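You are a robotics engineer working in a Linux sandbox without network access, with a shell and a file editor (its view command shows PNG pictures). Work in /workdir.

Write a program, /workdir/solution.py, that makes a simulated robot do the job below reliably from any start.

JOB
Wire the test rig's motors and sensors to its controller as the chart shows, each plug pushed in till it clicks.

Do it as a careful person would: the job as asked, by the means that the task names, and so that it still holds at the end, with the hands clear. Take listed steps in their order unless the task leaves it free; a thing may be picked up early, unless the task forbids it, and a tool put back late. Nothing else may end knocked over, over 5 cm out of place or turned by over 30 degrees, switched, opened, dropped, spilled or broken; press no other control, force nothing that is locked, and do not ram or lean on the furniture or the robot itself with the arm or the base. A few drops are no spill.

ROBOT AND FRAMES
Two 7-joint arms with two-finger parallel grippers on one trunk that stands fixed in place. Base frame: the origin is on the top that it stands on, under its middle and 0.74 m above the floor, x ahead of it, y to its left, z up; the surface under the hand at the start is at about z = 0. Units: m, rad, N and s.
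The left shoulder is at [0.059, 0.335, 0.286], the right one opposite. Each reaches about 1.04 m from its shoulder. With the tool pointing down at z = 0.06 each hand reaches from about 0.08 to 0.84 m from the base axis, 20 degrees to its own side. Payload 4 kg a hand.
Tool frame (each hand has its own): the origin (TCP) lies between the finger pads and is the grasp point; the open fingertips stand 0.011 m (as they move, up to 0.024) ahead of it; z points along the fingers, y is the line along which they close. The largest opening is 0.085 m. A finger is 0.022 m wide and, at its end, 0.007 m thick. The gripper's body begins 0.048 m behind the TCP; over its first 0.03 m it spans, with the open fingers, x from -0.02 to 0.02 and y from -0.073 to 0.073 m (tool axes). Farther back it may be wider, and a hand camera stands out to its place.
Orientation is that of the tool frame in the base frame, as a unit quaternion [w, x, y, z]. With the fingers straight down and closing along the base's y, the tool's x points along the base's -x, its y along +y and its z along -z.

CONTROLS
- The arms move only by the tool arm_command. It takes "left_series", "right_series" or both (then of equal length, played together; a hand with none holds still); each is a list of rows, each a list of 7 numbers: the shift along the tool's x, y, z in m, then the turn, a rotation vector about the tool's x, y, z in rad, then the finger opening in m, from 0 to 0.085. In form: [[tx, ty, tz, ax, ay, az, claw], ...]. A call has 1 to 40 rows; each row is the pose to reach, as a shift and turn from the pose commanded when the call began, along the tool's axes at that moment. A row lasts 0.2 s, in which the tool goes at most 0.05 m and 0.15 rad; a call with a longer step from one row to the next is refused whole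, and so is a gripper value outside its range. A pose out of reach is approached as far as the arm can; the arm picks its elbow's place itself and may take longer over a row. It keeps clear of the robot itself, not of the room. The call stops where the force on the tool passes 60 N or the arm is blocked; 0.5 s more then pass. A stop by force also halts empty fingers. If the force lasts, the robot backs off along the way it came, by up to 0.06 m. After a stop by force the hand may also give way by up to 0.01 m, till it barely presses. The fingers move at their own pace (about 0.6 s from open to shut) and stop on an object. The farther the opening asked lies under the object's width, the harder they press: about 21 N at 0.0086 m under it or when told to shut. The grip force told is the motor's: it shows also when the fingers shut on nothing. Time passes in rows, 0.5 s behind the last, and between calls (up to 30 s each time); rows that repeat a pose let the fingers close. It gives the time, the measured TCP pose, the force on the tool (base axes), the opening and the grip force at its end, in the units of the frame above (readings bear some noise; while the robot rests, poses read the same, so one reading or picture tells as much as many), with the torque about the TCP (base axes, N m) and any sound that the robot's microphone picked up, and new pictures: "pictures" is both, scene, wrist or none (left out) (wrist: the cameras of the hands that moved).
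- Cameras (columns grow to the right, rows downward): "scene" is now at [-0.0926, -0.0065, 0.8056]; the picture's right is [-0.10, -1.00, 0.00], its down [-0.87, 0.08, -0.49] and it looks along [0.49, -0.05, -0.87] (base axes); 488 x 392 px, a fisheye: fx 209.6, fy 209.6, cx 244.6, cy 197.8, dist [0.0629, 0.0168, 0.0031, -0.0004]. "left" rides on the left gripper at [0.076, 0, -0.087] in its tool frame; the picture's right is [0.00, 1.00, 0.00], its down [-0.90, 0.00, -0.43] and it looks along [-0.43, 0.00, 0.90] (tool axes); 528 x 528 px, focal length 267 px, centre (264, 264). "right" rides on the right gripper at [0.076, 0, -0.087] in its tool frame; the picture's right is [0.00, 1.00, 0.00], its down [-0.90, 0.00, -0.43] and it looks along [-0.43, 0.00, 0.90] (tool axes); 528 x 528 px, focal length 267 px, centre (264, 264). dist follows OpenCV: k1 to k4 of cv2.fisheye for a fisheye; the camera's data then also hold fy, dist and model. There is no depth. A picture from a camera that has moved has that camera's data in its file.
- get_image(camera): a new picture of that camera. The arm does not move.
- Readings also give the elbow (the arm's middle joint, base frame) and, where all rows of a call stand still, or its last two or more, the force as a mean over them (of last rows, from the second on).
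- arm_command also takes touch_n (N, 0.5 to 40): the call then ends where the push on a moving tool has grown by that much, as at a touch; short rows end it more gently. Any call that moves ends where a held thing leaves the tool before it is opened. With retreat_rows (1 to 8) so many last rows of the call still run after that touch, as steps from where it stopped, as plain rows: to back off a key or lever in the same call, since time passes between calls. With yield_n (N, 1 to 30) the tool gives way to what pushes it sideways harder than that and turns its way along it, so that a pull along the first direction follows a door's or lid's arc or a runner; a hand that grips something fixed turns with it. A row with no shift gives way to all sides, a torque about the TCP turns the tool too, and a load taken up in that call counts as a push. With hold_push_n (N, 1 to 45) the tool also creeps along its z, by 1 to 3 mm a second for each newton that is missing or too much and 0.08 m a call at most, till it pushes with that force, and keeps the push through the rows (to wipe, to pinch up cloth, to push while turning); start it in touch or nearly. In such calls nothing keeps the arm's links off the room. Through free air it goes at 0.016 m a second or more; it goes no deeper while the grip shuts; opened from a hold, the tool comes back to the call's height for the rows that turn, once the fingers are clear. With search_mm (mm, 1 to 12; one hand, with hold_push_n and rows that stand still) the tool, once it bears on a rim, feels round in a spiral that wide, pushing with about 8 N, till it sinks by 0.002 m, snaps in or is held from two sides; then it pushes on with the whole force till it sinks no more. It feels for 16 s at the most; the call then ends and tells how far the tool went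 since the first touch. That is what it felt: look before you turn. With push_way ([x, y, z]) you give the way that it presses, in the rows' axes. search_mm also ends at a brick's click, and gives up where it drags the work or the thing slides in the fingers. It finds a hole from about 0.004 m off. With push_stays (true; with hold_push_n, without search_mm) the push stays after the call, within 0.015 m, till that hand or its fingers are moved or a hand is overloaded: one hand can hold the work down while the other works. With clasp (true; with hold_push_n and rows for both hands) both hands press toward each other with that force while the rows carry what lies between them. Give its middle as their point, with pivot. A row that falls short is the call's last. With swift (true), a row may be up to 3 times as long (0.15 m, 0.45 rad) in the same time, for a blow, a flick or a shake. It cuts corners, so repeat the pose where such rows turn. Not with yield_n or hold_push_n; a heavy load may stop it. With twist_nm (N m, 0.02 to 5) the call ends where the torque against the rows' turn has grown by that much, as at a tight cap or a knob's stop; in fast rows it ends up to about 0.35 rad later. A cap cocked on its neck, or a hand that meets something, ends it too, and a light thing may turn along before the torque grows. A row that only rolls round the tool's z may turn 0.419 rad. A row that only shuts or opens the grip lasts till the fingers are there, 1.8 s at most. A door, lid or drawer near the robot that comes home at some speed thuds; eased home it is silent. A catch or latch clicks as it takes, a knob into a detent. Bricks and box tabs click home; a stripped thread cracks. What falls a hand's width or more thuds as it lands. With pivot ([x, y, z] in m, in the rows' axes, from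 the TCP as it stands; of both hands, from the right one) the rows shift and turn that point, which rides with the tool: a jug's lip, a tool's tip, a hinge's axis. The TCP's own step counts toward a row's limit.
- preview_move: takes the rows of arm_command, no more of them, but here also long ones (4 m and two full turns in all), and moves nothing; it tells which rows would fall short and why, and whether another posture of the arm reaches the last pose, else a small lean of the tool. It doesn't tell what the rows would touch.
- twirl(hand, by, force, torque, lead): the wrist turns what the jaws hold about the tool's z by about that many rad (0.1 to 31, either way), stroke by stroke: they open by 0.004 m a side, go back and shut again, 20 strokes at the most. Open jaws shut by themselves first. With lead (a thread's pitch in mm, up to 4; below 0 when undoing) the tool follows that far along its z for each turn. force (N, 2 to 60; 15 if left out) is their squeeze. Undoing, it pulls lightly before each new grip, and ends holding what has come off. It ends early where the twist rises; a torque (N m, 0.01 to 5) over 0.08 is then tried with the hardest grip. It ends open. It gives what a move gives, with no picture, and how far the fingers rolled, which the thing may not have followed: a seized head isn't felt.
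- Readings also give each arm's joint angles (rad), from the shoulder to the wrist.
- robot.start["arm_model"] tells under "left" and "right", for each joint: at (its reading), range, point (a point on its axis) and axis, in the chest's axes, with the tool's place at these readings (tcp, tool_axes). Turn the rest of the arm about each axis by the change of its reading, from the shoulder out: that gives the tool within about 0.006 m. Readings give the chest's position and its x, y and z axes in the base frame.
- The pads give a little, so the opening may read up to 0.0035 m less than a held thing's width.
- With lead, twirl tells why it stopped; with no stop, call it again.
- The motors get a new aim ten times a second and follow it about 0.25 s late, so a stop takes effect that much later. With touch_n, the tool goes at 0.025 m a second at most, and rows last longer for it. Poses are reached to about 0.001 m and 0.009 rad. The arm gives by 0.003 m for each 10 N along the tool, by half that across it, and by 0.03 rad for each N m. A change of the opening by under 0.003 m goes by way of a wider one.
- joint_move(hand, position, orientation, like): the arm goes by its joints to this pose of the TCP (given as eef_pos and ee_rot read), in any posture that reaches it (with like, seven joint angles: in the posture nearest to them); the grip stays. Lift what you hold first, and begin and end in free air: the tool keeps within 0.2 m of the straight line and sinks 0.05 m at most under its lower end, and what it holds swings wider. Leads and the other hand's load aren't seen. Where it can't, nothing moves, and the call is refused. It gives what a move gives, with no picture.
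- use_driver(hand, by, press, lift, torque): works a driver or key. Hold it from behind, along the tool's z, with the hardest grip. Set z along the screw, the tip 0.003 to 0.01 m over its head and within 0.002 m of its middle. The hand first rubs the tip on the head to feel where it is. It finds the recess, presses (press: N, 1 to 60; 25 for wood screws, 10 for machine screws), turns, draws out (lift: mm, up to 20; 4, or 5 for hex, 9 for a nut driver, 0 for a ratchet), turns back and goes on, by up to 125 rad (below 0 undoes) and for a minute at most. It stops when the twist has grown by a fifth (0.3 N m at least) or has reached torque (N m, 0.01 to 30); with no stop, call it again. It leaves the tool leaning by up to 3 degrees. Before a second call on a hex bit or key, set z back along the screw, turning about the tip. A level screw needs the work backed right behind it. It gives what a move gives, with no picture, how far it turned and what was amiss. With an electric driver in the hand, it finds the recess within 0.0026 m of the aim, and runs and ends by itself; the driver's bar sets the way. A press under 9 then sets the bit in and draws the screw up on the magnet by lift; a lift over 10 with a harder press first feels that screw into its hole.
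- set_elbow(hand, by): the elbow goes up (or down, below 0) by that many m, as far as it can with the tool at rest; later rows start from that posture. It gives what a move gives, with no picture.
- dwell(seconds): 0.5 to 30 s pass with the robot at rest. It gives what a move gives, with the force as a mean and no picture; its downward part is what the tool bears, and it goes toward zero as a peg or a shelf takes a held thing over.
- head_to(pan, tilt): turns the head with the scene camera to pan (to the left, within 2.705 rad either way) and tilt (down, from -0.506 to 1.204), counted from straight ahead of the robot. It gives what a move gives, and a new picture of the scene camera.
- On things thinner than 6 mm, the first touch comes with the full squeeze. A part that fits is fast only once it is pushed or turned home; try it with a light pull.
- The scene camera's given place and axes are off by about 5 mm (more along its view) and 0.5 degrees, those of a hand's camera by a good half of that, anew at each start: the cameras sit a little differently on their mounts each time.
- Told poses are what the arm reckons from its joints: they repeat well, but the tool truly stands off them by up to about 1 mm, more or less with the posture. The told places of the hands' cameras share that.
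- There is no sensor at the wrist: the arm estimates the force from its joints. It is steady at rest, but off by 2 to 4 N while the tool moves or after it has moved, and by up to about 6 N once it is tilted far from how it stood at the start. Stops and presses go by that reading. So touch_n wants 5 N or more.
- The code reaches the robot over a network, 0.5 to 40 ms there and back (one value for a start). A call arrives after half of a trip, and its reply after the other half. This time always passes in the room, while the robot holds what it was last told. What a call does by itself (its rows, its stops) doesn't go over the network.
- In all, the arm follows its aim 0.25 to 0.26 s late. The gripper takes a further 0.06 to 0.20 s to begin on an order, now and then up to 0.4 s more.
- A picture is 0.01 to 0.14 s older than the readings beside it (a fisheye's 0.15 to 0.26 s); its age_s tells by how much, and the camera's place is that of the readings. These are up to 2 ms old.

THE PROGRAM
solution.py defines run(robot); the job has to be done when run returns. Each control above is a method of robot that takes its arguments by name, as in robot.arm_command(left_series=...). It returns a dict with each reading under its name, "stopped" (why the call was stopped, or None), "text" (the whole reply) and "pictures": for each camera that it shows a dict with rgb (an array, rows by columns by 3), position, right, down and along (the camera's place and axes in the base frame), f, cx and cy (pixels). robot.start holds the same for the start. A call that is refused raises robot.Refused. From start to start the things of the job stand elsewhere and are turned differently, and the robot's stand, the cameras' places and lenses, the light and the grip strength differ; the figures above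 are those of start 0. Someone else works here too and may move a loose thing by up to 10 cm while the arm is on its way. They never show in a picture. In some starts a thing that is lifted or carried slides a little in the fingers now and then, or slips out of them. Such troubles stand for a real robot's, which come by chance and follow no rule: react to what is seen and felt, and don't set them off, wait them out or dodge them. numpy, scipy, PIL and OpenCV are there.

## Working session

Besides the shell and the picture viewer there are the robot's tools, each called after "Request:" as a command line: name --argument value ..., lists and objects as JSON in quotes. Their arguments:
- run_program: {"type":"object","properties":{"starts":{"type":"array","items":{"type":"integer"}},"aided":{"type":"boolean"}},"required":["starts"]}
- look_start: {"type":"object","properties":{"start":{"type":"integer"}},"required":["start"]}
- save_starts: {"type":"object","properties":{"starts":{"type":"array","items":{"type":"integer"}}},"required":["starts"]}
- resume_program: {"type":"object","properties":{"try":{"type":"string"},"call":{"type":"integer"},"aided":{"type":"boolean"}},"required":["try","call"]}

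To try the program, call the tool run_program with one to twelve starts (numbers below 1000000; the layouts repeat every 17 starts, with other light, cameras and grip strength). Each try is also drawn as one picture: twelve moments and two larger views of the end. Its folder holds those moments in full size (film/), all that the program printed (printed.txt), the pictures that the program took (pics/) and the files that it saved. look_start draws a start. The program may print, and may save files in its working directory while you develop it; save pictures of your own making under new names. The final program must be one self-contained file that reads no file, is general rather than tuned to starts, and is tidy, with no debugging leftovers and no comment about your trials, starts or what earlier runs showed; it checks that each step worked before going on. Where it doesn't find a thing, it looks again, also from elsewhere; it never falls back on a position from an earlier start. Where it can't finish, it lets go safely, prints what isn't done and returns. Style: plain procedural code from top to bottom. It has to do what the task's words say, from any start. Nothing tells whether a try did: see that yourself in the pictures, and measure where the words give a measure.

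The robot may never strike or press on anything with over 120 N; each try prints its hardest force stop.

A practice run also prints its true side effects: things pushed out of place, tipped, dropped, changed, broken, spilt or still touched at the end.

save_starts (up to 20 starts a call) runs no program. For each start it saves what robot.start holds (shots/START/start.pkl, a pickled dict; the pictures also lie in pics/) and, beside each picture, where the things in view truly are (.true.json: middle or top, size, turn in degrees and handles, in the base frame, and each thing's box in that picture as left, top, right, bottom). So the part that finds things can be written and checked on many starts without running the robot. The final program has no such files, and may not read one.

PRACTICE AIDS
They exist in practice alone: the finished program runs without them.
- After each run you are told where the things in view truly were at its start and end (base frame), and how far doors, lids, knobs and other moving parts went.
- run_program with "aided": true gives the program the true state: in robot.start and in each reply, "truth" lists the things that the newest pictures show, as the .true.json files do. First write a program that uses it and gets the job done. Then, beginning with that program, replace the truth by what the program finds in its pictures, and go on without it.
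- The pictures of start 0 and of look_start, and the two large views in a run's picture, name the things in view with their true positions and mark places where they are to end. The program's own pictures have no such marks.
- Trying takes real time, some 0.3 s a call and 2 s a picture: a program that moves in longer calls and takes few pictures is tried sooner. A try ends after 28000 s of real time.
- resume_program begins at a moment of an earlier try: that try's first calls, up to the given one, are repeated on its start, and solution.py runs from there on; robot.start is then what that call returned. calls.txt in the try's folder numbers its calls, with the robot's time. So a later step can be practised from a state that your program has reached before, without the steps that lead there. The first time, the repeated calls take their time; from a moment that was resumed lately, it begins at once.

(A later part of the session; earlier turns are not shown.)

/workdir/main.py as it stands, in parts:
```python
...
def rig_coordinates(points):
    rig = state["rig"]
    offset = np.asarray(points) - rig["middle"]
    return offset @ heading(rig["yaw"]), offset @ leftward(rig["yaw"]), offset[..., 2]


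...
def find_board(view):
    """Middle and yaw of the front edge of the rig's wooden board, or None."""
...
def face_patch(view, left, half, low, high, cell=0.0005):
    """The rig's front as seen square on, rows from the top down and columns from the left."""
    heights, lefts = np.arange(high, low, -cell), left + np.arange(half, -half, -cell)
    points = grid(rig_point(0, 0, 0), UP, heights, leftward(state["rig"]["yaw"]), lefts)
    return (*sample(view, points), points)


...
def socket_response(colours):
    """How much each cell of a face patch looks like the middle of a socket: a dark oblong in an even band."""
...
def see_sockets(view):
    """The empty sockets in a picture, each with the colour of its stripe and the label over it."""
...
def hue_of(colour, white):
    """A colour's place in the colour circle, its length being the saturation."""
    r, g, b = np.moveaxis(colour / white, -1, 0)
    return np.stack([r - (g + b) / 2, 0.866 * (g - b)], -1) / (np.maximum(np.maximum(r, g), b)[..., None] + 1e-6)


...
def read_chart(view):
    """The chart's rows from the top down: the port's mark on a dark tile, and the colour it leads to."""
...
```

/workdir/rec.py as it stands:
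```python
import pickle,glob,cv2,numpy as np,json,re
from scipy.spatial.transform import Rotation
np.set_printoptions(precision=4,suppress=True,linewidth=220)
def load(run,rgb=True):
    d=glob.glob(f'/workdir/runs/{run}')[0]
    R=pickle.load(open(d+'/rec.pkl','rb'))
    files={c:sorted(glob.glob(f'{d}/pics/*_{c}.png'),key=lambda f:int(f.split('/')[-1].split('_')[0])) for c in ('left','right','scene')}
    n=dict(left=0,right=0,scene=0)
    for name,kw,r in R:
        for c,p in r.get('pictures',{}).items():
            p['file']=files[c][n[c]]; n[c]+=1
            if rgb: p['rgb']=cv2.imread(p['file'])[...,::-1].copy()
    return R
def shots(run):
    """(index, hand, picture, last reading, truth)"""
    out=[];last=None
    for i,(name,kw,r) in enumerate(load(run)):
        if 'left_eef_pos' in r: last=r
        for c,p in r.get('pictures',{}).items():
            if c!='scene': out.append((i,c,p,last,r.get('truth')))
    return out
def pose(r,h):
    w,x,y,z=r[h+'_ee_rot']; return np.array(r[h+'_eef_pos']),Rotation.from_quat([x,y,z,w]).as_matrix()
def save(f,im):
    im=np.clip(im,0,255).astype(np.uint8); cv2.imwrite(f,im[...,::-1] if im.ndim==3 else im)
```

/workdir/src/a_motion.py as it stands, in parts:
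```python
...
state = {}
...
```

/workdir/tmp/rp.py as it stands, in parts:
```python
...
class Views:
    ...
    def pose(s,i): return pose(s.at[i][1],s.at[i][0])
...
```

Request:
run_program --starts '[94,103,104,105,106,108,109,112,114,115,116,117]' --aided true

```text
start 94: the program ran to its end; ended at 562 s after 307 calls; force stops 0; side effects: none; picture: runs/024_start94/film.png
truly, at the start (base frame, m): black lead middle [0.178, -0.079, 0.003]; lead plug middle [0.181, 0.143, 0.007], turned -1.0 degrees; black lead middle [0.245, 0.08, 0.003]; lead plug middle [0.246, 0.301, 0.007], turned 0.0 degrees; lead plug middle [0.243, -0.142, 0.007], turned 180.0 degrees; black lead middle [0.358, -0.076, 0.003]; lead plug middle [0.362, 0.145, 0.007], turned -1.0 degrees; lead plug middle [0.354, -0.298, 0.007], turned 179.0 degrees; black lead middle [0.293, -0.069, 0.003]; lead plug middle [0.293, 0.152, 0.007], turned 0.0 degrees; lead plug middle [0.293, -0.291, 0.007], turned 180.0 degrees; black lead middle [0.318, 0.073, 0.003]; lead plug middle [0.31, 0.294, 0.007], turned 2.0 degrees; lead plug middle [0.326, -0.149, 0.007], turned -178.0 degrees; test rig middle [0.459, 0.004, 0.043], turned -89.0 degrees; wiring chart middle [0.636, -0.003, 0.133], turned -91.0 degrees
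truly, at the end (base frame, m): black lead middle [0.294, -0.13, 0.019]; lead plug middle [0.389, 0.003, 0.036], turned -89.0 degrees; lead plug middle [0.394, -0.263, 0.036], turned -89.0 degrees; black lead middle [0.283, 0.148, 0.019]; lead plug middle [0.383, 0.268, 0.036], turned -89.0 degrees; lead plug middle [0.388, 0.035, 0.036], turned -89.0 degrees; black lead middle [0.305, -0.087, 0.016]; lead plug middle [0.39, -0.064, 0.036], turned -88.0 degrees; lead plug middle [0.393, -0.198, 0.036], turned -89.0 degrees; black lead middle [0.288, -0.074, 0.015]; lead plug middle [0.389, -0.03, 0.036], turned -89.0 degrees; lead plug middle [0.391, -0.133, 0.036], turned -89.0 degrees; black lead middle [0.293, 0.086, 0.018]; lead plug middle [0.385, 0.187, 0.036], turned -88.0 degrees; lead plug middle [0.387, 0.068, 0.036], turned -89.0 degrees

start 103: the program ran to its end; ended at 557 s after 297 calls; force stops 0; side effects: none; picture: runs/024_start103/film.png
truly, at the start (base frame, m): black lead middle [0.208, -0.042, 0.003]; lead plug middle [0.206, 0.177, 0.007], turned -5.0 degrees; lead plug middle [0.244, -0.259, 0.007], turned -170.0 degrees; black lead middle [0.23, 0.054, 0.004]; lead plug middle [0.244, 0.274, 0.007], turned 0.0 degrees; lead plug middle [0.186, -0.162, 0.007], turned 161.0 degrees; black lead middle [0.274, -0.02, 0.003]; lead plug middle [0.274, 0.202, 0.007], turned 0.0 degrees; lead plug middle [0.274, -0.241, 0.007], turned -180.0 degrees; black lead middle [0.31, 0.02, 0.003]; lead plug middle [0.31, 0.242, 0.007], turned 0.0 degrees; lead plug middle [0.31, -0.201, 0.007], turned -180.0 degrees; black lead middle [0.351, 0.017, 0.003]; lead plug middle [0.347, 0.238, 0.007], turned 1.0 degrees;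 lead plug middle [0.354, -0.205, 0.007], turned -179.0 degrees; wiring chart middle [0.629, -0.028, 0.133], turned -89.0 degrees
truly, at the end (base frame, m): black lead middle [0.276, -0.102, 0.023]; lead plug middle [0.378, 0.026, 0.036], turned -91.0 degrees; lead plug middle [0.371, -0.24, 0.036], turned -92.0 degrees; black lead middle [0.279, 0.176, 0.017]; lead plug middle [0.384, 0.29, 0.036], turned -91.0 degrees; lead plug middle [0.378, 0.059, 0.036], turned -92.0 degrees; black lead middle [0.265, -0.042, 0.015]; lead plug middle [0.377, -0.008, 0.036], turned -90.0 degrees; lead plug middle [0.374, -0.11, 0.036], turned -91.0 degrees; black lead middle [0.266, -0.086, 0.016]; lead plug middle [0.376, -0.04, 0.036], turned -92.0 degrees; lead plug middle [0.373, -0.175, 0.036], turned -91.0 degrees; black lead middle [0.291, 0.107, 0.018]; lead plug middle [0.382, 0.21, 0.036], turned -91.0 degrees; lead plug middle [0.379, 0.091, 0.036], turned -91.0 degrees

start 104: the program ran to its end; ended at 607 s after 307 calls; force stops 0; side effects: none; picture: runs/024_start104/film.png
truly, at the start (base frame, m): black lead middle [0.252, -0.086, 0.004]; lead plug middle [0.182, 0.122, 0.007], turned 15.0 degrees; lead plug middle [0.304, -0.298, 0.007], turned -165.0 degrees; black lead middle [0.215, 0.078, 0.003]; lead plug middle [0.208, 0.299, 0.007], turned 3.0 degrees; lead plug middle [0.201, -0.142, 0.007], turned 175.0 degrees; black lead middle [0.28, -0.03, 0.004]; lead plug middle [0.267, 0.187, 0.007], turned 14.0 degrees; lead plug middle [0.235, -0.244, 0.007], turned 161.0 degrees; black lead middle [0.304, 0.005, 0.003]; lead plug middle [0.309, 0.227, 0.007], turned -1.0 degrees; lead plug middle [0.298, -0.216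, 0.007], turned 179.0 degrees; black lead middle [0.388, 0.148, 0.003]; lead plug middle [0.428, 0.366, 0.007], turned -11.0 degrees; lead plug middle [0.349, -0.07, 0.007], turned 170.0 degrees; test rig middle [0.448, 0.001, 0.045], turned -90.0 degrees
truly, at the end (base frame, m): black lead middle [0.298, -0.102, 0.021]; lead plug middle [0.403, 0.014, 0.036], turned -94.0 degrees; lead plug middle [0.383, -0.251, 0.036], turned -95.0 degrees; black lead middle [0.329, 0.134, 0.028]; lead plug middle [0.422, 0.277, 0.036], turned -92.0 degrees; lead plug middle [0.406, 0.046, 0.036], turned -94.0 degrees; black lead middle [0.301, -0.076, 0.013]; lead plug middle [0.398, -0.052, 0.036], turned -95.0 degrees; lead plug middle [0.388, -0.186, 0.036], turned -95.0 degrees; black lead middle [0.285, -0.051, 0.016]; lead plug middle [0.401, -0.019, 0.036], turned -94.0 degrees; lead plug middle [0.393, -0.121, 0.036], turned -94.0 degrees; black lead middle [0.328, 0.089, 0.019]; lead plug middle [0.416, 0.197, 0.036], turned -91.0 degrees; lead plug middle [0.407, 0.079, 0.036], turned -94.0 degrees

start 105: the program ran to its end; ended at 757 s after 397 calls; force stops 0; side effects: none; picture: runs/024_start105/film.png
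truly, at the start (base frame, m): black lead middle [0.166, 0.038, 0.003]; lead plug middle [0.129, -0.181, 0.007], turned 171.0 degrees; black lead middle [0.233, 0.103, 0.003]; lead plug middle [0.243, 0.324, 0.007], turned -3.0 degrees; lead plug middle [0.223, -0.119, 0.007], turned 177.0 degrees; black lead middle [0.269, 0.052, 0.003]; lead plug middle [0.277, 0.273, 0.007], turned -2.0 degrees; lead plug middle [0.261, -0.169, 0.007], turned 178.0 degrees; black lead middle [0.333, 0.166, 0.004]; lead plug middle [0.352, 0.386, 0.007], turned -5.0 degrees; lead plug middle [0.316, -0.054, 0.007], turned 175.0 degrees; black lead middle [0.333, 0.009, 0.004]; lead plug middle [0.344, 0.228, 0.007], turned -7.0 degrees; lead plug middle [0.32, -0.212, 0.007], turned 175.0 degrees; test rig middle [0.436, 0.014, 0.043], turned -89.0 degrees; wiring chart middle [0.623, 0.017, 0.133], turned -91.0 degrees
truly, at the end (base frame, m): black lead middle [0.259, 0.167, 0.017]; lead plug middle [0.362, 0.279, 0.036], turned -89.0 degrees; lead plug middle [0.365, 0.047, 0.036], turned -93.0 degrees; black lead middle [0.27, -0.12, 0.021]; lead plug middle [0.365, 0.014, 0.035], turned -89.0 degrees; lead plug middle [0.368, -0.252, 0.036], turned -90.0 degrees; black lead middle [0.252, -0.066, 0.016]; lead plug middle [0.366, -0.02, 0.036], turned -89.0 degrees; lead plug middle [0.367, -0.122, 0.036], turned -89.0 degrees; black lead middle [0.272, 0.119, 0.018]; lead plug middle [0.364, 0.199, 0.036], turned -89.0 degrees; lead plug middle [0.363, 0.079, 0.036], turned -89.0 degrees; black lead middle [0.299, -0.064, 0.02]; lead plug middle [0.366, -0.052, 0.036], turned -90.0 degrees; lead plug middle [0.368, -0.186, 0.036], turned -90.0 degrees

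start 106: the program ran to its end; ended at 93 s after 51 calls; force stops 0; side effects: none; picture: runs/024_start106/film.png
truly, at the start (base frame, m): black lead middle [0.136, 0.151, 0.003]; lead plug middle [0.145, -0.07, 0.007], turned -178.0 degrees; black lead middle [0.191, 0.169, 0.003]; lead plug middle [0.189, 0.391, 0.007], turned 0.0 degrees; lead plug middle [0.192, -0.052, 0.007], turned -180.0 degrees; black lead middle [0.231, 0.056, 0.003]; lead plug middle [0.21, 0.277, 0.007], turned 6.0 degrees; lead plug middle [0.256, -0.164, 0.007], turned -171.0 degrees; black lead middle [0.248, 0.147, 0.003]; lead plug middle [0.237, 0.369, 0.007], turned 2.0 degrees; lead plug middle [0.269, -0.073, 0.007], turned -170.0 degrees; black lead middle [0.303, 0.088, 0.003]; lead plug middle [0.304, 0.31, 0.007], turned 0.0 degrees; lead plug middle [0.303, -0.133, 0.007], turned 180.0 degrees; test rig middle [0.393, 0.102, 0.043], turned -90.0 degrees; wiring chart middle [0.582, 0.056, 0.133], turned -92.0 degrees
truly, at the end (base frame, m): black lead middle [0.136, 0.151, 0.003]; lead plug middle [0.145, -0.07, 0.007], turned -178.0 degrees; black lead middle [0.191, 0.169, 0.003]; lead plug middle [0.189, 0.391, 0.007], turned 0.0 degrees; lead plug middle [0.192, -0.052, 0.007], turned -180.0 degrees; black lead middle [0.231, 0.056, 0.003]; lead plug middle [0.21, 0.277, 0.007], turned 6.0 degrees; lead plug middle [0.256, -0.164, 0.007], turned -171.0 degrees; black lead middle [0.248, 0.147, 0.003]; lead plug middle [0.269, -0.073, 0.007], turned -170.0 degrees; black lead middle [0.303, 0.088, 0.003]; lead plug middle [0.303, -0.133, 0.007], turned 180.0 degrees
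Not done: the rig's sockets and the chart could not be read.

start 108: the program ran to its end; ended at 509 s after 275 calls; force stops 0; side effects: none; picture: runs/024_start108/film.png
truly, at the start (base frame, m): black lead middle [0.212, -0.131, 0.003]; lead plug middle [0.174, 0.087, 0.007], turned 10.0 degrees; lead plug middle [0.25, -0.349, 0.007], turned -170.0 degrees; black lead middle [0.222, 0.063, 0.003]; lead plug middle [0.2, 0.283, 0.007], turned 6.0 degrees; lead plug middle [0.244, -0.158, 0.007], turned -174.0 degrees; black lead middle [0.263, -0.005, 0.003]; lead plug middle [0.254, 0.216, 0.007], turned 2.0 degrees; lead plug middle [0.272, -0.227, 0.007], turned -178.0 degrees; black lead middle [0.312, 0.014, 0.004]; lead plug middle [0.307, 0.235, 0.007], turned 0.0 degrees; lead plug middle [0.338, -0.206, 0.007], turned -167.0 degrees; black lead middle [0.322, -0.074, 0.003]; lead plug middle [0.342, 0.147, 0.007], turned -5.0 degrees; lead plug middle [0.302, -0.294, 0.007], turned 175.0 degrees; test rig middle [0.447, -0.011, 0.043], turned -91.0 degrees
truly, at the end (base frame, m): black lead middle [0.295, -0.115, 0.022]; lead plug middle [0.376, -0.01, 0.036], turned -91.0 degrees; lead plug middle [0.374, -0.275, 0.036], turned -91.0 degrees; black lead middle [0.285, 0.118, 0.015]; lead plug middle [0.378, 0.255, 0.036], turned -90.0 degrees; lead plug middle [0.377, 0.023, 0.036], turned -91.0 degrees; black lead middle [0.276, -0.055, 0.018]; lead plug middle [0.376, -0.043, 0.036], turned -91.0 degrees; lead plug middle [0.375, -0.145, 0.036], turned -91.0 degrees; black lead middle [0.263, 0.113, 0.017]; lead plug middle [0.378, 0.175, 0.036], turned -91.0 degrees; lead plug middle [0.377, 0.056, 0.036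], turned -91.0 degrees; black lead middle [0.294, -0.093, 0.023]; lead plug middle [0.376, -0.076, 0.036], turned -91.0 degrees; lead plug middle [0.374, -0.21, 0.036], turned -91.0 degrees

start 109: the program ran to its end; ended at 581 s after 305 calls; force stops 0; side effects: none; picture: runs/024_start109/film.png
truly, at the start (base frame, m): black lead middle [0.122, -0.147, 0.003]; lead plug middle [0.079, 0.068, 0.007], turned 6.0 degrees; black lead middle [0.162, -0.004, 0.004]; lead plug middle [0.216, 0.21, 0.007], turned -14.0 degrees; lead plug middle [0.094, -0.215, 0.007], turned 157.0 degrees; black lead middle [0.219, -0.183, 0.004]; lead plug middle [0.235, 0.037, 0.007], turned -2.0 degrees; black lead middle [0.219, -0.097, 0.003]; lead plug middle [0.21, 0.123, 0.007], turned 2.0 degrees; lead plug middle [0.24, -0.316, 0.007], turned -177.0 degrees; black lead middle [0.292, -0.147, 0.003]; lead plug middle [0.294, 0.074, 0.007], turned -1.0 degrees; lead plug middle [0.289, -0.369, 0.007], turned 179.0 degrees; wiring chart middle [0.582, -0.175, 0.133], turned -90.0 degrees; test rig middle [0.391, -0.095, 0.043], turned -90.0 degrees
truly, at the end (base frame, m): black lead middle [0.223, -0.225, 0.022]; lead plug middle [0.32, -0.095, 0.036], turned -90.0 degrees; lead plug middle [0.321, -0.36, 0.036], turned -90.0 degrees; black lead middle [0.217, 0.053, 0.019]; lead plug middle [0.32, 0.17, 0.036], turned -90.0 degrees; lead plug middle [0.319, -0.062, 0.036], turned -91.0 degrees; black lead middle [0.205, -0.178, 0.017]; lead plug middle [0.32, -0.128, 0.036], turned -90.0 degrees; lead plug middle [0.321, -0.23, 0.036], turned -90.0 degrees; black lead middle [0.218, 0.001, 0.014]; lead plug middle [0.32, 0.09,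 0.036], turned -90.0 degrees; lead plug middle [0.32, -0.029, 0.036], turned -89.0 degrees; black lead middle [0.243, -0.17, 0.019]; lead plug middle [0.32, -0.161, 0.036], turned -91.0 degrees; lead plug middle [0.319, -0.294, 0.036], turned -93.0 degrees

start 112: the program ran to its end; ended at 177 s after 68 calls; force stops 0; side effects: none; picture: runs/024_start112/film.png
truly, at the start (base frame, m): black lead middle [0.127, -0.02, 0.003]; lead plug middle [0.137, 0.201, 0.007], turned -3.0 degrees; lead plug middle [0.117, -0.242, 0.007], turned 177.0 degrees; black lead middle [0.231, 0.022, 0.003]; lead plug middle [0.266, 0.24, 0.007], turned -8.0 degrees; black lead middle [0.297, -0.183, 0.004]; lead plug middle [0.329, 0.035, 0.007], turned -7.0 degrees; lead plug middle [0.277, -0.402, 0.007], turned -178.0 degrees; black lead middle [0.229, -0.096, 0.003]; lead plug middle [0.268, 0.122, 0.007], turned -10.0 degrees; lead plug middle [0.186, -0.313, 0.007], turned 167.0 degrees; black lead middle [0.296, -0.077, 0.003]; lead plug middle [0.296, 0.143, 0.007], turned -8.0 degrees; lead plug middle [0.298, -0.298, 0.007], turned 173.0 degrees; wiring chart middle [0.59, -0.074, 0.133], turned -91.0 degrees; test rig middle [0.41, -0.094, 0.043], turned -89.0 degrees
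truly, at the end (base frame, m): black lead middle [0.127, -0.02, 0.003]; lead plug middle [0.137, 0.201, 0.007], turned -3.0 degrees; lead plug middle [0.117, -0.242, 0.007], turned 177.0 degrees; black lead middle [0.231, 0.022, 0.003]; lead plug middle [0.266, 0.24, 0.007], turned -8.0 degrees; lead plug middle [0.194, -0.194, 0.007], turned 177.0 degrees; black lead middle [0.277, -0.156, 0.01]; lead plug middle [0.333, 0.044, 0.007], turned -11.0 degrees; lead plug middle [0.344, -0.296, 0.036], turned -89.0 degrees; black lead middle [0.229, -0.096, 0.003]; lead plug middle [0.268, 0.122, 0.007], turned -10.0 degrees; lead plug middle [0.186, -0.313, 0.007], turned 167.0 degrees; black lead middle [0.295, -0.077, 0.003]; lead plug middle [0.296, 0.143, 0.007], turned -8.0 degrees; lead plug middle [0.298, -0.298, 0.007], turned 173.0 degrees
Not done: the lead for row 1 of the chart is not plugged in at both ends.
Not done: the lead for row 2 of the chart is not plugged in at both ends.
Not done: the lead for row 3 of the chart is not plugged in at both ends.
Not done: the lead for row 4 of the chart is not plugged in at both ends.
Not done: the lead for row 5 of the chart is not plugged in at both ends.

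start 114: the program ran to its end; ended at 554 s after 288 calls; force stops 0; side effects: none; picture: runs/024_start114/film.png
truly, at the start (base frame, m): black lead middle [0.169, 0.128, 0.003]; lead plug middle [0.137, -0.092, 0.007], turned 172.0 degrees; black lead middle [0.236, 0.218, 0.003]; lead plug middle [0.227, 0.439, 0.007], turned 2.0 degrees; lead plug middle [0.246, -0.004, 0.007], turned -177.0 degrees; black lead middle [0.246, 0.033, 0.003]; lead plug middle [0.273, 0.253, 0.007], turned -7.0 degrees; lead plug middle [0.219, -0.187, 0.007], turned 173.0 degrees; black lead middle [0.284, 0.054, 0.003]; lead plug middle [0.312, 0.274, 0.007], turned -7.0 degrees; lead plug middle [0.256, -0.166, 0.007], turned 173.0 degrees; black lead middle [0.377, -0.02, 0.003]; lead plug middle [0.34, 0.198, 0.007], turned 10.0 degrees; lead plug middle [0.414, -0.239, 0.007], turned -170.0 degrees; test rig middle [0.448, 0.132, 0.043], turned -87.0 degrees; wiring chart middle [0.64, 0.094, 0.133], turned -90.0 degrees
truly, at the end (base frame, m): black lead middle [0.268, 0.277, 0.018]; lead plug middle [0.376, 0.162, 0.036], turned -88.0 degrees; black lead middle [0.286, -0.009, 0.021]; lead plug middle [0.377, 0.129, 0.036], turned -87.0 degrees; black lead middle [0.271, 0.053, 0.014]; lead plug middle [0.379, 0.096, 0.036], turned -87.0 degrees; lead plug middle [0.384, -0.006, 0.036], turned -87.0 degrees; black lead middle [0.282, 0.205, 0.016]; lead plug middle [0.369, 0.313, 0.036], turned -87.0 degrees; lead plug middle [0.375, 0.194, 0.036], turned -87.0 degrees; black lead middle [0.309, 0.045, 0.017]; lead plug middle [0.38, 0.063, 0.036], turned -88.0 degrees

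start 115: the program ran to its end; ended at 549 s after 301 calls; force stops 0; side effects: none; picture: runs/024_start115/film.png
truly, at the start (base frame, m): black lead middle [0.208, -0.038, 0.003]; lead plug middle [0.215, 0.181, 0.007], turned -4.0 degrees; lead plug middle [0.216, -0.258, 0.007], turned -176.0 degrees; black lead middle [0.191, 0.065, 0.005]; lead plug middle [0.156, 0.283, 0.007], turned 9.0 degrees; lead plug middle [0.238, -0.149, 0.007], turned -157.0 degrees; black lead middle [0.285, 0.091, 0.003]; lead plug middle [0.271, 0.311, 0.007], turned 9.0 degrees; lead plug middle [0.291, -0.13, 0.007], turned -177.0 degrees; black lead middle [0.259, 0.001, 0.003]; lead plug middle [0.245, 0.222, 0.007], turned 10.0 degrees; lead plug middle [0.252, -0.22, 0.007], turned 177.0 degrees; black lead middle [0.337, -0.008, 0.003]; lead plug middle [0.325, 0.213, 0.007], turned 3.0 degrees; lead plug middle [0.35, -0.229, 0.007], turned -177.0 degrees; test rig middle [0.455, 0.023, 0.043], turned -89.0 degrees
truly, at the end (base frame, m): black lead middle [0.332, -0.073, 0.027]; lead plug middle [0.385, 0.023, 0.036], turned -89.0 degrees; lead plug middle [0.389, -0.243, 0.036], turned -90.0 degrees; black lead middle [0.299, 0.144, 0.023]; lead plug middle [0.385, 0.055, 0.036], turned -89.0 degrees; black lead middle [0.282, 0.114, 0.013]; black lead middle [0.286, -0.025, 0.019]; lead plug middle [0.386, -0.011, 0.036], turned -90.0 degrees; lead plug middle [0.387, -0.113, 0.036], turned -89.0 degrees; black lead middle [0.328, -0.044, 0.027]; lead plug middle [0.386, -0.043, 0.036], turned -90.0 degrees; lead plug middle [0.388, -0.177, 0.036], turned -90.0 degrees

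start 116: the program ran to its end; ended at 643 s after 350 calls; force stops 0; side effects: none; picture: runs/024_start116/film.png
truly, at the start (base frame, m): black lead middle [0.155, -0.022, 0.003]; lead plug middle [0.129, 0.198, 0.007], turned 7.0 degrees; lead plug middle [0.18, -0.242, 0.007], turned -173.0 degrees; black lead middle [0.243, 0.04, 0.003]; lead plug middle [0.248, 0.261, 0.007], turned -1.0 degrees; lead plug middle [0.239, -0.181, 0.007], turned 179.0 degrees; black lead middle [0.318, -0.141, 0.004]; lead plug middle [0.372, 0.073, 0.007], turned -21.0 degrees; lead plug middle [0.291, -0.36, 0.007], turned 175.0 degrees; black lead middle [0.315, -0.168, 0.003]; lead plug middle [0.31, 0.044, 0.007], turned -18.0 degrees; lead plug middle [0.346, -0.383, 0.007], turned -179.0 degrees; black lead middle [0.347, -0.033, 0.003]; lead plug middle [0.364, 0.187, 0.007], turned -12.0 degrees; lead plug middle [0.325, -0.252, 0.007], turned 169.0 degrees; wiring chart middle [0.639, -0.031, 0.133], turned -90.0 degrees
truly, at the end (base frame, m): black lead middle [0.29, 0.155, 0.017]; black lead middle [0.299, -0.129, 0.017]; lead plug middle [0.394, 0.003, 0.036], turned -90.0 degrees; lead plug middle [0.394, -0.262, 0.036], turned -90.0 degrees; black lead middle [0.282, -0.104, 0.019]; lead plug middle [0.394, -0.03, 0.036], turned -89.0 degrees; lead plug middle [0.395, -0.132, 0.036], turned -90.0 degrees; black lead middle [0.299, 0.084, 0.014]; black lead middle [0.308, -0.095, 0.019]; lead plug middle [0.394, -0.063, 0.036], turned -90.0 degrees; lead plug middle [0.395, -0.197, 0.036], turned -89.0 degrees

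start 117: the program ran to its end; ended at 591 s after 315 calls; force stops 0; side effects: none; picture: runs/024_start117/film.png
truly, at the start (base frame, m): black lead middle [0.203, -0.055, 0.003]; lead plug middle [0.211, 0.166, 0.007], turned 0.0 degrees; lead plug middle [0.189, -0.276, 0.007], turned 176.0 degrees; black lead middle [0.227, 0.077, 0.003]; lead plug middle [0.229, 0.299, 0.007], turned -1.0 degrees; lead plug middle [0.223, -0.144, 0.007], turned 179.0 degrees; black lead middle [0.279, -0.011, 0.003]; lead plug middle [0.252, 0.209, 0.007], turned 7.0 degrees; lead plug middle [0.305, -0.231, 0.007], turned -173.0 degrees; black lead middle [0.326, 0.14, 0.003]; lead plug middle [0.349, 0.36, 0.007], turned -6.0 degrees; lead plug middle [0.302, -0.08, 0.007], turned 174.0 degrees; black lead middle [0.341, 0.052, 0.003]; lead plug middle [0.328, 0.273, 0.007], turned 7.0 degrees; lead plug middle [0.35, -0.169, 0.007], turned -177.0 degrees; test rig middle [0.456, 0.08, 0.043], turned -92.0 degrees
truly, at the end (base frame, m): black lead middle [0.284, -0.046, 0.022]; lead plug middle [0.386, 0.082, 0.036], turned -92.0 degrees; lead plug middle [0.378, -0.183, 0.036], turned -92.0 degrees; black lead middle [0.286, 0.23, 0.018]; lead plug middle [0.393, 0.346, 0.036], turned -90.0 degrees; lead plug middle [0.386, 0.115, 0.036], turned -92.0 degrees; black lead middle [0.268, -0.002, 0.017]; lead plug middle [0.385, 0.049, 0.036], turned -92.0 degrees; lead plug middle [0.382, -0.053, 0.036], turned -92.0 degrees; black lead middle [0.287, 0.181, 0.014]; lead plug middle [0.392, 0.267, 0.036], turned -92.0 degrees; lead plug middle [0.388, 0.147, 0.036], turned -90.0 degrees; black lead middle [0.306, 0.006, 0.019]; lead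 plug middle [0.384, 0.016, 0.036], turned -93.0 degrees; lead plug middle [0.38, -0.118, 0.036], turned -92.0 degrees
```

```bash
cd /workdir; python tmp/verify.py 024 2>&1 | tail -13; grep -c HOOKED runs/024_*/log.txt; echo; cut -c1-330 runs/024_start106/log.txt; echo; cut -c1-330 runs/024_start112/log.txt; ls runs/024_start106/pics
```

```text
024_start103 OK  depth -70.6 res -0.4..0.4
024_start104 OK  depth -70.5 res -0.6..0.8
024_start105 OK  depth -70.9 res -1.5..0.9
024_start106 BAD [['loose'], ['loose', 'loose'], ['loose', 'loose'], ['loose'], ['loose']] depth -169.6 res -88.3..63.2
024_start108 OK  depth -70.6 res -0.5..0.5
024_start109 OK  depth -71.0 res -1.2..0.9
024_start112 BAD [['loose', 'loose'], ['loose', 'loose'], ['loose', 'COL'], ['loose', 'loose'], ['loose', 'loose']] depth -165.5 res -123.1..105.1
024_start114 OK  depth -70.9 res -0.7..0.9
024_start115 OK  depth -71.0 res -0.3..0.4
024_start116 OK  depth -70.2 res -1.0..0.6
024_start117 OK  depth -71.1 res -0.8..0.8
024_start94 OK  depth -70.4 res -0.4..0.4
runs/024_start103/log.txt:0
runs/024_start104/log.txt:0
runs/024_start105/log.txt:0
runs/024_start106/log.txt:0
runs/024_start108/log.txt:0
runs/024_start109/log.txt:0
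runs/024_start112/log.txt:0
runs/024_start114/log.txt:0
runs/024_start115/log.txt:0
runs/024_start116/log.txt:0
runs/024_start117/log.txt:0
runs/024_start94/log.txt:0

#4 REFUSED joint_move it found no way there; nothing moved
#7 t25 find_mount [[pic, pic]] -> [ 0.0776 -0.0009 -0.0859]
#11 t43 find_mount [[pic, pic]] -> [ 0.0749 -0.0009 -0.0862]
#51 t93 real time 108.2488 cpu 3.9016

#6 t21 find_mount [[pic, pic]] -> [ 0.0748  0.001  -0.0838]
#10 t38 find_mount [[pic, pic]] -> [ 0.0765 -0.0007 -0.0865]
#25 t62 board [-3.1589 -1.1954] 3.3827
#25 t62 survey 10 of 10
#27 t64 board [-3.1764 -1.2129] 2.4673
#27 t64 survey 10 of 10
#28 t64 PLAN insert left {at:[ 0.2741 -0.4023  0.0065] yaw:-1.5708 sure:0.9286} p 0.1800 r 0.0000 socket -0.1956 cost -0.4697 True None
#30 t75 close look {at:[ 0.2762 -0.4022  0.0065] yaw:-1.5558 sure:0.9950} 0.0714
#33 t79 gap 0.0151 tips 0.0070
#34 t79 hold fit 0.6000 0.0200 3.7206
#37 t90 gap 0.0151
#39 t90 mouth [ 0.8007 -0.0041]
#39 t90 hold fit 0.0000 0.0000 3.7637
#41 t94 entry True 8.6615 [-4.7  0.1  0.6]
#42 arm_command stopped=None | heard: snap
#42 t95 press 0.0060 8.6615 -0.5386 True
#42 t95 END True
#48 t104 board [-4.0739 -1.3877] 2.5584
#48 t104 survey 9 of 9
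#48 t104 totals [22.3437 22.3437] 1.0783 0.0000
#48 t104 NO PLAN
#50 t111 board [-4.0904 -1.4042] 3.3205
#50 t111 survey 9 of 9
#50 t111 totals [22.5173 22.5173] 0.9362 -0.0000
#50 t111 NO PLAN
#52 t118 board [-4.0971 -1.4109] 2.9916
#52 t118 survey 9 of 9
#52 t118 totals [22.5127 22.5127] 0.9048 0.0000
#52 t118 NO PLAN
#54 t125 board [-4.0971 -1.4109] 2.9916
#54 t125 survey 9 of 9
#54 t125 totals [22.3939 22.3939] 0.9739 -0.0000
#54 t125 NO PLAN
#56 t132 board [-4.0971 -1.4109] 2.9916
#56 t132 survey 9 of 9
#56 t132 totals [22.4401 22.4401] 0.8814 0.0000
#56 t132 NO PLAN
#58 t139 board [-2.0809  0.6053] 2.9796
#58 t139 survey 9 of 9
#58 t139 totals [22.3934 22.3934] 1.0795 0.0000
#58 t139 NO PLAN
#60 t146 board [-4.0987 -1.4126] 2.9083
#60 t146 survey 9 of 9
#60 t146 totals [22.4434 22.4434] 0.9331 0.0000
#60 t146 NO PLAN
#62 t153 board [-4.0926 -1.4065] 2.4210
#62 t153 survey 9 of 9
#62 t153 totals [22.4062 22.4062] 1.0704 0.0000
#62 t153 NO PLAN
#64 t160 board [-4.1035 -1.4173] 2.6750
#64 t160 survey 9 of 9
#64 t160 totals [22.4739 22.4739] 0.9686 0.0000
#64 t160 NO PLAN
#68 t177 real time 303.1246 cpu 64.9219
000_left.json
000_left.png
000_right.json
000_right.png
000_scene.json
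000_scene.png
003_left.json
003_left.png
008_left.json
008_left.png
009_right.json
009_right.png
013_right.json
013_right.png
016_right.json
016_right.png
018_right.json
018_right.png
020_right.json
020_right.png
023_right.json
023_right.png
026_right.json
026_right.png
030_right.json
030_right.png
033_right.json
033_right.png
036_right.json
036_right.png
038_right.json
038_right.png
041_right.json
041_right.png
044_right.json
044_right.png
048_right.json
048_right.png
051_right.json
051_right.png
054_right.json
054_right.png
056_right.json
056_right.png
060_right.json
060_right.png
```

```bash
cd /workdir && cat tmp/pics.py rec.py | head -70; python tmp/pics.py 024_start106 0.75 4 13 16 18 20 23 26 30 33
```

```text
# pics.py RUN scale cols i[:x0,y0,x1,y1] ... : pictures by record index (upright)
import sys; sys.path.insert(0,'/workdir')
from rec import *
run=sys.argv[1]; sc=float(sys.argv[2]); cols=int(sys.argv[3]); R=load(run,False); ims=[]
have=[i for i,(n,kw,r) in enumerate(R) if any(c!='scene' for c in r.get('pictures',{}))]
for a in sys.argv[4:]:
    i,*box=a.split(':'); i=min(have,key=lambda j:abs(j-int(i)))
    p=[p for c,p in R[i][2]['pictures'].items() if c!='scene'][0]
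    im=cv2.imread(p['file'])[::-1,::-1]
    if box: x0,y0,x1,y1=map(int,box[0].split(',')); im=im[y0:y1,x0:x1]
    im=cv2.resize(np.ascontiguousarray(im),None,fx=sc,fy=sc,interpolation=cv2.INTER_CUBIC)
    im=(255*(im/255.)**0.8).astype(np.uint8)
    cv2.putText(im,'#%d'%i,(3,14),0,0.5,(0,0,255),1); ims.append(im)
H=max(i.shape[0] for i in ims); W=max(i.shape[1] for i in ims)
ims=[cv2.copyMakeBorder(i,0,H-i.shape[0],0,W-i.shape[1],0) for i in ims]
while len(ims)%cols: ims.append(ims[0]*0)
cv2.imwrite('/workdir/tmp/g.png',np.vstack([np.hstack(ims[i:i+cols]) for i in range(0,len(ims),cols)]))

import pickle,glob,cv2,numpy as np,json,re
from scipy.spatial.transform import Rotation
np.set_printoptions(precision=4,suppress=True,linewidth=220)
def load(run,rgb=True):
    d=glob.glob(f'/workdir/runs/{run}')[0]
    R=pickle.load(open(d+'/rec.pkl','rb'))
    files={c:sorted(glob.glob(f'{d}/pics/*_{c}.png'),key=lambda f:int(f.split('/')[-1].split('_')[0])) for c in ('left','right','scene')}
    n=dict(left=0,right=0,scene=0)
    for name,kw,r in R:
        for c,p in r.get('pictures',{}).items():
            p['file']=files[c][n[c]]; n[c]+=1
            if rgb: p['rgb']=cv2.imread(p['file'])[...,::-1].copy()
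    return R
def shots(run):
    """(index, hand, picture, last reading, truth)"""
    out=[];last=None
    for i,(name,kw,r) in enumerate(load(run)):
        if 'left_eef_pos' in r: last=r
        for c,p in r.get('pictures',{}).items():
            if c!='scene': out.append((i,c,p,last,r.get('truth')))
    return out
def pose(r,h):
    w,x,y,z=r[h+'_ee_rot']; return np.array(r[h+'_eef_pos']),Rotation.from_quat([x,y,z,w]).as_matrix()
def save(f,im):
    im=np.clip(im,0,255).astype(np.uint8); cv2.imwrite(f,im[...,::-1] if im.ndim==3 else im)
```

View /workdir/tmp/g.png

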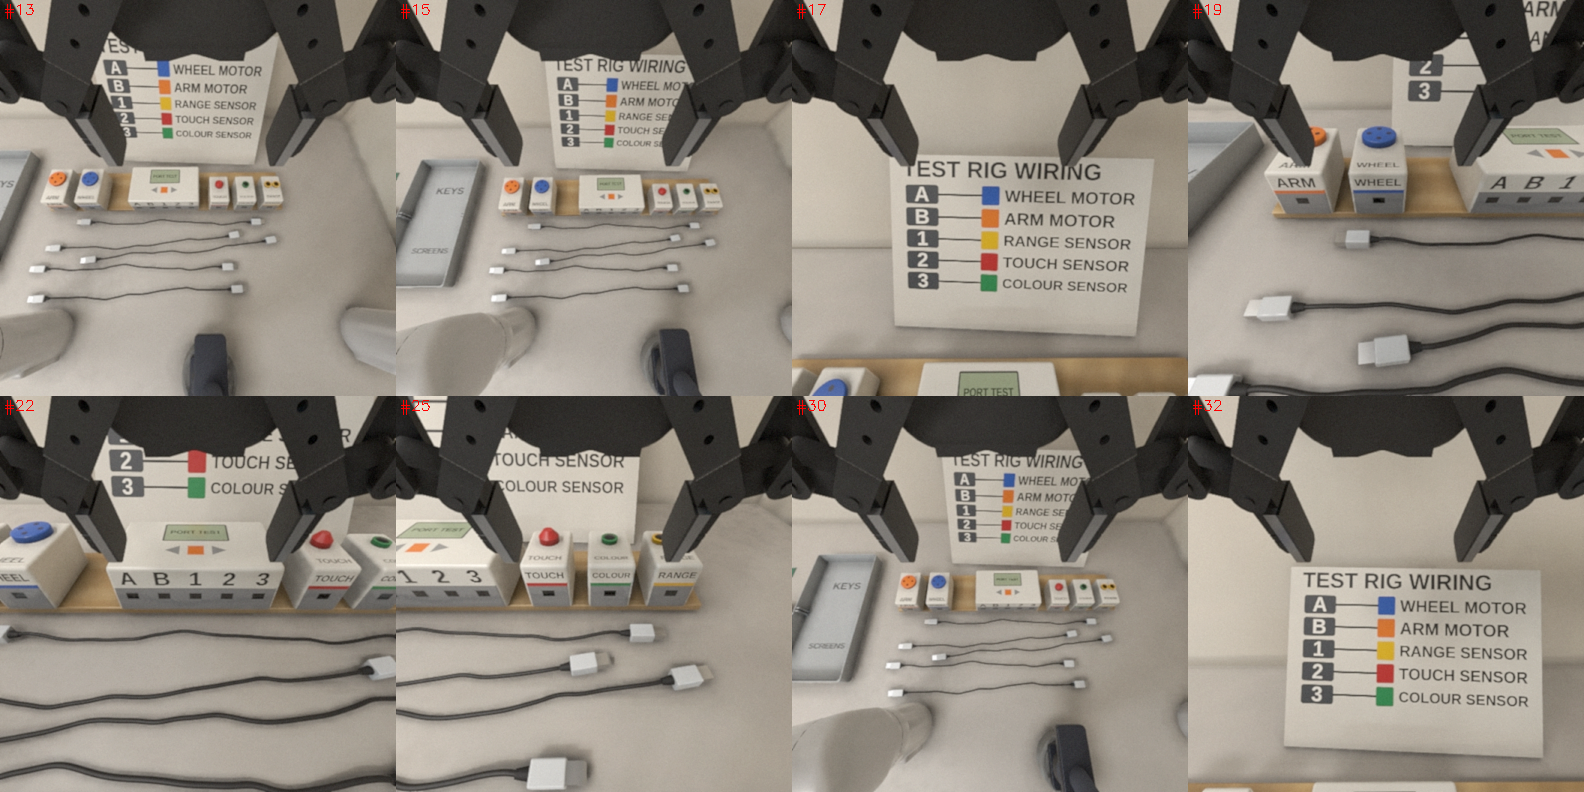

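```bash
cd /workdir && ls tmp/*.py | tr '\n' ' '; grep -l "read_chart" tmp/*.py *.py
```

```text
tmp/cal.py tmp/cal2.py tmp/chk.py tmp/cross.py tmp/cross2.py tmp/desc.py tmp/e1.py tmp/e10.py tmp/e11.py tmp/e2.py tmp/e3.py tmp/e30.py tmp/e31.py tmp/e32.py tmp/e33.py tmp/e4.py tmp/e40.py tmp/e41.py tmp/e42.py tmp/e43.py tmp/e5.py tmp/e6.py tmp/e7.py tmp/e8.py tmp/e9.py tmp/ed.py tmp/ends.py tmp/exp1.py tmp/exp2.py tmp/exp3.py tmp/fb.py tmp/fbset.py tmp/fbtest.py tmp/fbtest2.py tmp/full.py tmp/grid.py tmp/holdset.py tmp/hook.py tmp/hooks.py tmp/hs1.py tmp/hs2.py tmp/hs3.py tmp/hs4.py tmp/idcache.py tmp/ideval.py tmp/inhand.py tmp/jstat.py tmp/jts.py tmp/lay.py tmp/lg.py tmp/mix.py tmp/mont.py tmp/multi.py tmp/order.py tmp/ov.py tmp/pics.py tmp/push.py tmp/pushes.py tmp/replay.py tmp/rigmove.py tmp/rp.py tmp/survey.py tmp/t1.py tmp/t10.py tmp/t11.py tmp/t12.py tmp/t13.py tmp/t14.py tmp/t15.py tmp/t16.py tmp/t17.py tmp/t2.py tmp/t3.py tmp/t4.py tmp/t5.py tmp/t6.py tmp/t7.py tmp/t8.py tmp/t9.py tmp/trk.py tmp/verify.py tmp/who.py tmp/x_posture.py tmp/x_touch.py tmp/e1.py
tmp/full.py
tmp/replay.py
tmp/t11.py
tmp/t2.py
main.py
solution.py
```

```bash
cd /workdir && cat tmp/replay.py; echo ------; cat tmp/rp.py
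```

```text
# replay.py RUN [from to]: run the planner on a run's overviews (no preview)
from rp import *
import time
def setup(run):
    V=views(run); keys=sorted(V); log=open(f'/workdir/runs/{run}/log.txt').read()
    first=int(re.search(r'#(\d+) t\d+ PLAN',log).group(1))
    ov=V.overviews()
    S.state['rig']=S.find_board(V[[i for i in ov if i<first][-1]])
    cl=[i for i in keys if i<first and abs(V.pose(i)[0][2]-0.13)<0.01][-3:]
    ch=[i for i in keys if i<cl[0]][-1]
    S.state['sockets']=[dict(s,filled=False,known=[]) for s in S.read_sockets([V[i] for i in cl])]
    S.state['pairs']=S.pair_up(S.state['sockets'],S.read_chart(V[ch]))
    ev=[]
    for l in log.split('\n'):
        m=re.match(r'#(\d+) t\d+ PLAN.* socket (\S+)',l)
        if m: cur=float(m.group(2))
        m=re.match(r'#(\d+) t\d+ END True',l)
        if m: ev.append((int(m.group(1)),cur))
    return V,[i for i in ov if i>cl[-1]],ev
def scene_at(V,i,ev):
    for s in S.state['sockets']: s['filled']=any(j<i and abs(l-s['left'])<0.012 for j,l in ev)
    view=V[i]; b=S.find_board(view)
    patch=S.table_map(view,S.rig_point(-0.14,0,0),(0.23,0.52),0.0015,S.BODY[2]/2)
    seated=[S.seat(s)['at'] for s in S.state['sockets'] if s['filled']]
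    plugs=[p for p in S.find_plugs(patch) if all(np.linalg.norm(S.at_height(view,p['at'],S.SOCKET_Z)-at)>0.014 for at in seated)]
    loose=10-len(seated)
    return dict(patch=patch,plugs=plugs[:loose],missing=len(plugs)<loose)
if __name__=='__main__':
    run=sys.argv[1]; a=int(sys.argv[2]) if len(sys.argv)>2 else 0; b=int(sys.argv[3]) if len(sys.argv)>3 else 9999
    V,ov,ev=setup(run); S.would_reach=lambda *a:True; S.park=lambda h:None; S.log=lambda *a:print('   ',' '.join(S._fmt(x) for x in a))
    for i in ov:
        if not a<=i<=b: continue
        t=time.time(); sc=scene_at(V,i,ev); ts=S.list_tasks(sc); t1=time.time(); p=S.choose_plan(sc,ts)
        if p is None: print(i,'NO PLAN'); continue
        (p['anchor'] or p['socket'])['known']=p['known']
        print(i,p['action'],p['hand'],S._fmt(p['held']),p['pitch'],p['roll'],'s %.3f c %.2f'%(p['socket']['left'],p['cost']),p['certain'],S._fmt(p.get('spot')),'t %.1f %.1f'%(t1-t,time.time()-t1))
------
# helpers: rebuild views of a run (lazily)
import sys; sys.path.insert(0,'/workdir')
from rec import *
import rec
import solution as S
class Views:
    def __init__(s,run):
        s.R=load(run,False); log=open(f'/workdir/runs/{run}/log.txt').read()
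        m=re.findall(r'find_mount .*-> \[(.*)\]',log)
        mounts=dict(zip(S.HANDS,[np.array(x.split(),float) for x in m]))
        chest=np.array(s.R[0][2]['chest position'],float); s.at={}; last=None
        S.state.clear(); S.state.update(robot=s,mount=mounts,grip={h:S.OPEN for h in S.HANDS},shoulder={h:chest+[0.06,0.333*S.SIDE[h],0] for h in S.HANDS},sockets=[],pairs=[],failures=[],doubts=0,stuck=0,popped=False,hands=list(S.HANDS),rolled_way=1)
        for i,(n,kw,r) in enumerate(s.R):
            if 'left_eef_pos' in r: last=r
            if n=='get_image' and kw['camera']!='scene': s.at[i]=(kw['camera'],last)
    def __iter__(s): return iter(sorted(s.at))
    def pose(s,i): return pose(s.at[i][1],s.at[i][0])
    def overviews(s): return [i for i in s if s.pose(i)[0][2]>0.3 and s.pose(i)[0][0]<0.33 and abs(s.pose(i)[1][2,2])>0.98]
    def get_image(s,camera): return s.r
    def __getitem__(s,i):
        h,last=s.at[i]; r=s.R[i][2]; p=dict(r['pictures'][h]); p['rgb']=cv2.imread(p['file'])[...,::-1].copy()
        s.r={'pictures':{h:p}}; S.state['last']=last; v=S.look(h); v.update(hand=h,truth=r.get('truth'),last=last); return v
views=Views
```

```bash
cd /workdir/tmp && cat > r106.py <<'E'
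from rp import *
V=Views('024_start106')
print([(i,V.pose(i)[0].round(2)) for i in V])
for i in V:
    p=V.pose(i)[0]
    if i<13: continue
    v=V[i]
    if p[2]>0.4: b=S.find_board(v); print(i,'board',b); S.state['rig']=b or S.state.get('rig')
    elif p[2]>0.3: print(i,'chart',[(e['hue'].round(2)) for e in S.read_chart(v)])
    else:
        print(i,'sockets',[np.round(S.rig_coordinates(s['at']),4)[:2] for s in S.see_sockets(v)])
        col,seen,pts=S.face_patch(v,S.rig_coordinates(v['position'])[1],0.17,0.005,0.065)
        c,so=S.socket_response(col)
        pk=(c==S.maximum_filter(c,31))&(c>0.2)&(abs(pts[...,2]-0.036)<0.013)
        print('     ',[(round(float(S.rig_coordinates(p)[1]),3),round(float(a),2),round(float(b),2)) for p,a,b in zip(pts[pk],c[pk],so[pk])])
E
python r106.py
```

```text
[(3, array([0.42, 0.24, 0.42])), (7, array([0.55, 0.24, 0.58])), (8, array([ 0.42, -0.24,  0.42])), (11, array([ 0.55, -0.24,  0.58])), (13, array([0.21, 0.02, 0.42])), (15, array([0.21, 0.15, 0.46])), (17, array([0.45, 0.1 , 0.36])), (19, array([0.28, 0.28, 0.13])), (22, array([0.28, 0.1 , 0.13])), (25, array([ 0.28, -0.08,  0.13])), (28, array([0.21, 0.02, 0.42])), (30, array([0.21, 0.15, 0.46])), (32, array([0.43, 0.1 , 0.36])), (34, array([0.28, 0.18, 0.13])), (37, array([0.28, 0.02, 0.13])), (40, array([ 0.28, -0.14,  0.13])), (43, array([0.21, 0.02, 0.42])), (45, array([0.49, 0.1 , 0.36])), (47, array([0.28, 0.23, 0.13])), (50, array([ 0.28, -0.03,  0.13]))]
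13 board None
15 board {'middle': array([0.334 , 0.1004, 0.    ]), 'yaw': np.float64(-8.046627044675998e-07)}
17 chart [array([-0.48, -0.47], dtype=float32), array([0.65, 0.27], dtype=float32), array([0.52, 0.56], dtype=float32), array([0.75, 0.  ], dtype=float32)]
19 sockets [array([-0.0005,  0.0334]), array([-0.001 ,  0.1859]), array([-0.001 ,  0.0667]), array([-0.0015,  0.2661])]
      [(0.204, 0.22, -0.35), (0.168, 0.22, -0.25), (0.033, 0.67, 0.74), (0.186, 1.23, 1.12), (0.066, 0.73, 0.75), (0.267, 0.68, 0.75)]
22 sockets [array([ 0.   , -0.134]), array([-0.0005, -0.0319]), array([-0.0005, -0.0648]), array([-0.001,  0.067]), array([-0.001 ,  0.0342]), array([-0.001 ,  0.0014])]
      [(-0.12, 0.29, -0.41), (-0.09, 0.31, -0.17), (-0.134, 1.02, 1.31), (-0.032, 0.74, 0.79), (-0.065, 0.83, 0.92), (0.067, 0.87, 0.89), (0.034, 0.72, 0.77), (0.001, 0.73, 0.83), (-0.163, 0.25, -0.09), (-0.102, 0.21, -0.38)]
25 sockets [array([-0.    , -0.2643]), array([-0.0005, -0.0323]), array([-0.0005, -0.0652]), array([-0.0005, -0.1344]), array([-0.0005, -0.1992])]
      [(-0.186, 0.28, -0.44), (-0.122, 0.23, -0.27), (-0.148, 0.21, -0.22), (-0.105, 0.43, -0.31), (-0.264, 0.71, 0.83), (-0.032, 0.65, 0.68), (-0.065, 0.7, 0.73), (-0.134, 0.94, 0.95), (-0.199, 1.07, 1.31)]
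28 board None
30 board {'middle': array([0.334 , 0.1009, 0.    ]), 'yaw': np.float64(-8.046627044675998e-07)}
32 chart [array([-0.47, -0.45], dtype=float32), array([0.51, 0.56], dtype=float32), array([0.73, 0.  ], dtype=float32), array([-0.45,  0.35], dtype=float32)]
34 sockets [array([-0.0005,  0.0665]), array([-0.0005,  0.0331]), array([-0.0005,  0.0002]), array([-0.0005, -0.0327]), array([-0.0005, -0.0656]), array([-0.001 ,  0.1857])]
      [(0.137, 0.22, -0.22), (0.167, 0.22, -0.23), (0.066, 0.89, 0.81), (0.033, 0.71, 0.8), (-0.0, 0.69, 0.73), (-0.033, 0.73, 0.78), (-0.066, 0.79, 0.89), (0.186, 0.61, 0.53), (-0.09, 0.35, -0.49), (0.22, 0.39, -0.3)]
37 sockets [array([-0.    , -0.1348]), array([ 0.    , -0.1998]), array([-0.0005,  0.0338]), array([-0.0005,  0.0004]), array([-0.0005, -0.0325]), array([-0.0005, -0.0654]), array([-0.001 ,  0.0662])]
      [(-0.121, 0.27, -0.4), (-0.185, 0.31, -0.4), (-0.25, 0.23, -0.27), (-0.135, 1.09, 1.37), (-0.2, 0.79, 0.59), (0.034, 0.77, 0.76), (0.001, 0.74, 0.88), (-0.032, 0.75, 0.85), (-0.065, 0.77, 0.87), (0.067, 0.84, 0.85), (-0.164, 0.31, -0.25), (-0.227, 0.22, -0.08)]
40 sockets [array([ 0.0005, -0.265 ]), array([-0.    , -0.1994]), array([-0.0005, -0.1348])]
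      [(-0.213, 0.23, -0.25), (-0.265, 0.74, 0.89), (-0.199, 1.01, 1.27), (-0.106, 0.43, -0.31), (-0.134, 0.81, 0.87), (-0.17, 0.39, -0.29), (-0.094, 0.3, -0.13)]
43 board {'middle': array([0.334 , 0.0999, 0.    ]), 'yaw': np.float64(-8.046627044675998e-07)}
45 chart [array([-0.48, -0.46], dtype=float32), array([0.65, 0.28], dtype=float32), array([0.53, 0.58], dtype=float32)]
47 sockets [array([-0.0005,  0.034 ]), array([-0.0005, -0.0317]), array([-0.001 ,  0.0676]), array([-0.001 ,  0.0016]), array([-0.0015,  0.1862]), array([-0.002 ,  0.2664])]
      [(0.147, 0.23, -0.28), (0.204, 0.21, -0.23), (0.168, 0.21, -0.23), (0.221, 0.37, -0.38), (0.034, 0.69, 0.75), (-0.032, 0.87, 0.47), (0.067, 0.72, 0.77), (0.001, 0.69, 0.77), (0.187, 1.02, 0.67), (0.268, 0.64, 0.71), (0.15, 0.2, -0.28)]
50 sockets [array([ 0.0005, -0.1989]), array([ 0.0005, -0.2642]), array([ 0.    , -0.1337]), array([-0.0005,  0.0013]), array([-0.0005, -0.0316]), array([-0.0005, -0.0644])]
      [(-0.185, 0.28, -0.41), (-0.121, 0.26, -0.31), (-0.163, 0.37, -0.13), (-0.096, 0.24, -0.37), (-0.199, 1.31, 1.63), (-0.264, 0.68, 0.83), (-0.134, 1.1, 1.27), (0.002, 0.69, 0.77), (-0.031, 0.7, 0.78), (-0.064, 0.76, 0.86), (0.036, 0.87, -0.42), (-0.228, 0.26, -0.27)]
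```

```bash
cd /workdir/tmp && cat > r106b.py <<'E'
from rp import *
V=Views('024_start106'); out=[]
for i in (17,32,45):
    view=V[i]
    image = np.ascontiguousarray(view["rgb"][int(view["tip_row"]) + 8::-1, ::-1])
    light = image.mean(2)
    paper = np.median(image[light > np.percentile(light, 70)], 0)
    hues = S.hue_of(cv2.GaussianBlur(image, (0, 0), 0.8), paper)
    vivid = (np.linalg.norm(hues, axis=2) > 0.4) & (image.max(2) > 0.2 * paper.max())
    inked = ((light < 0.55 * paper.mean()) & ~vivid).astype(np.uint8)
    a=inked.copy()
    outlines = cv2.findContours(inked, cv2.RETR_EXTERNAL, cv2.CHAIN_APPROX_SIMPLE)[0]
    f=cv2.morphologyEx(cv2.drawContours(inked, outlines, -1, 1, -1), cv2.MORPH_OPEN, np.ones((9, 9), np.uint8))
    m=np.dstack([vivid*255,a*255,f*255])
    out.append(np.vstack([image[:260,100:528],m[:260,100:528]])); print(paper)
save('g.png',cv2.resize(np.hstack(out).astype(np.float32),None,fx=1.4,fy=1.4))
E
python r106b.py
```

```text
[184. 176. 161.]
[191. 181. 166.]
[186. 177. 162.]
```

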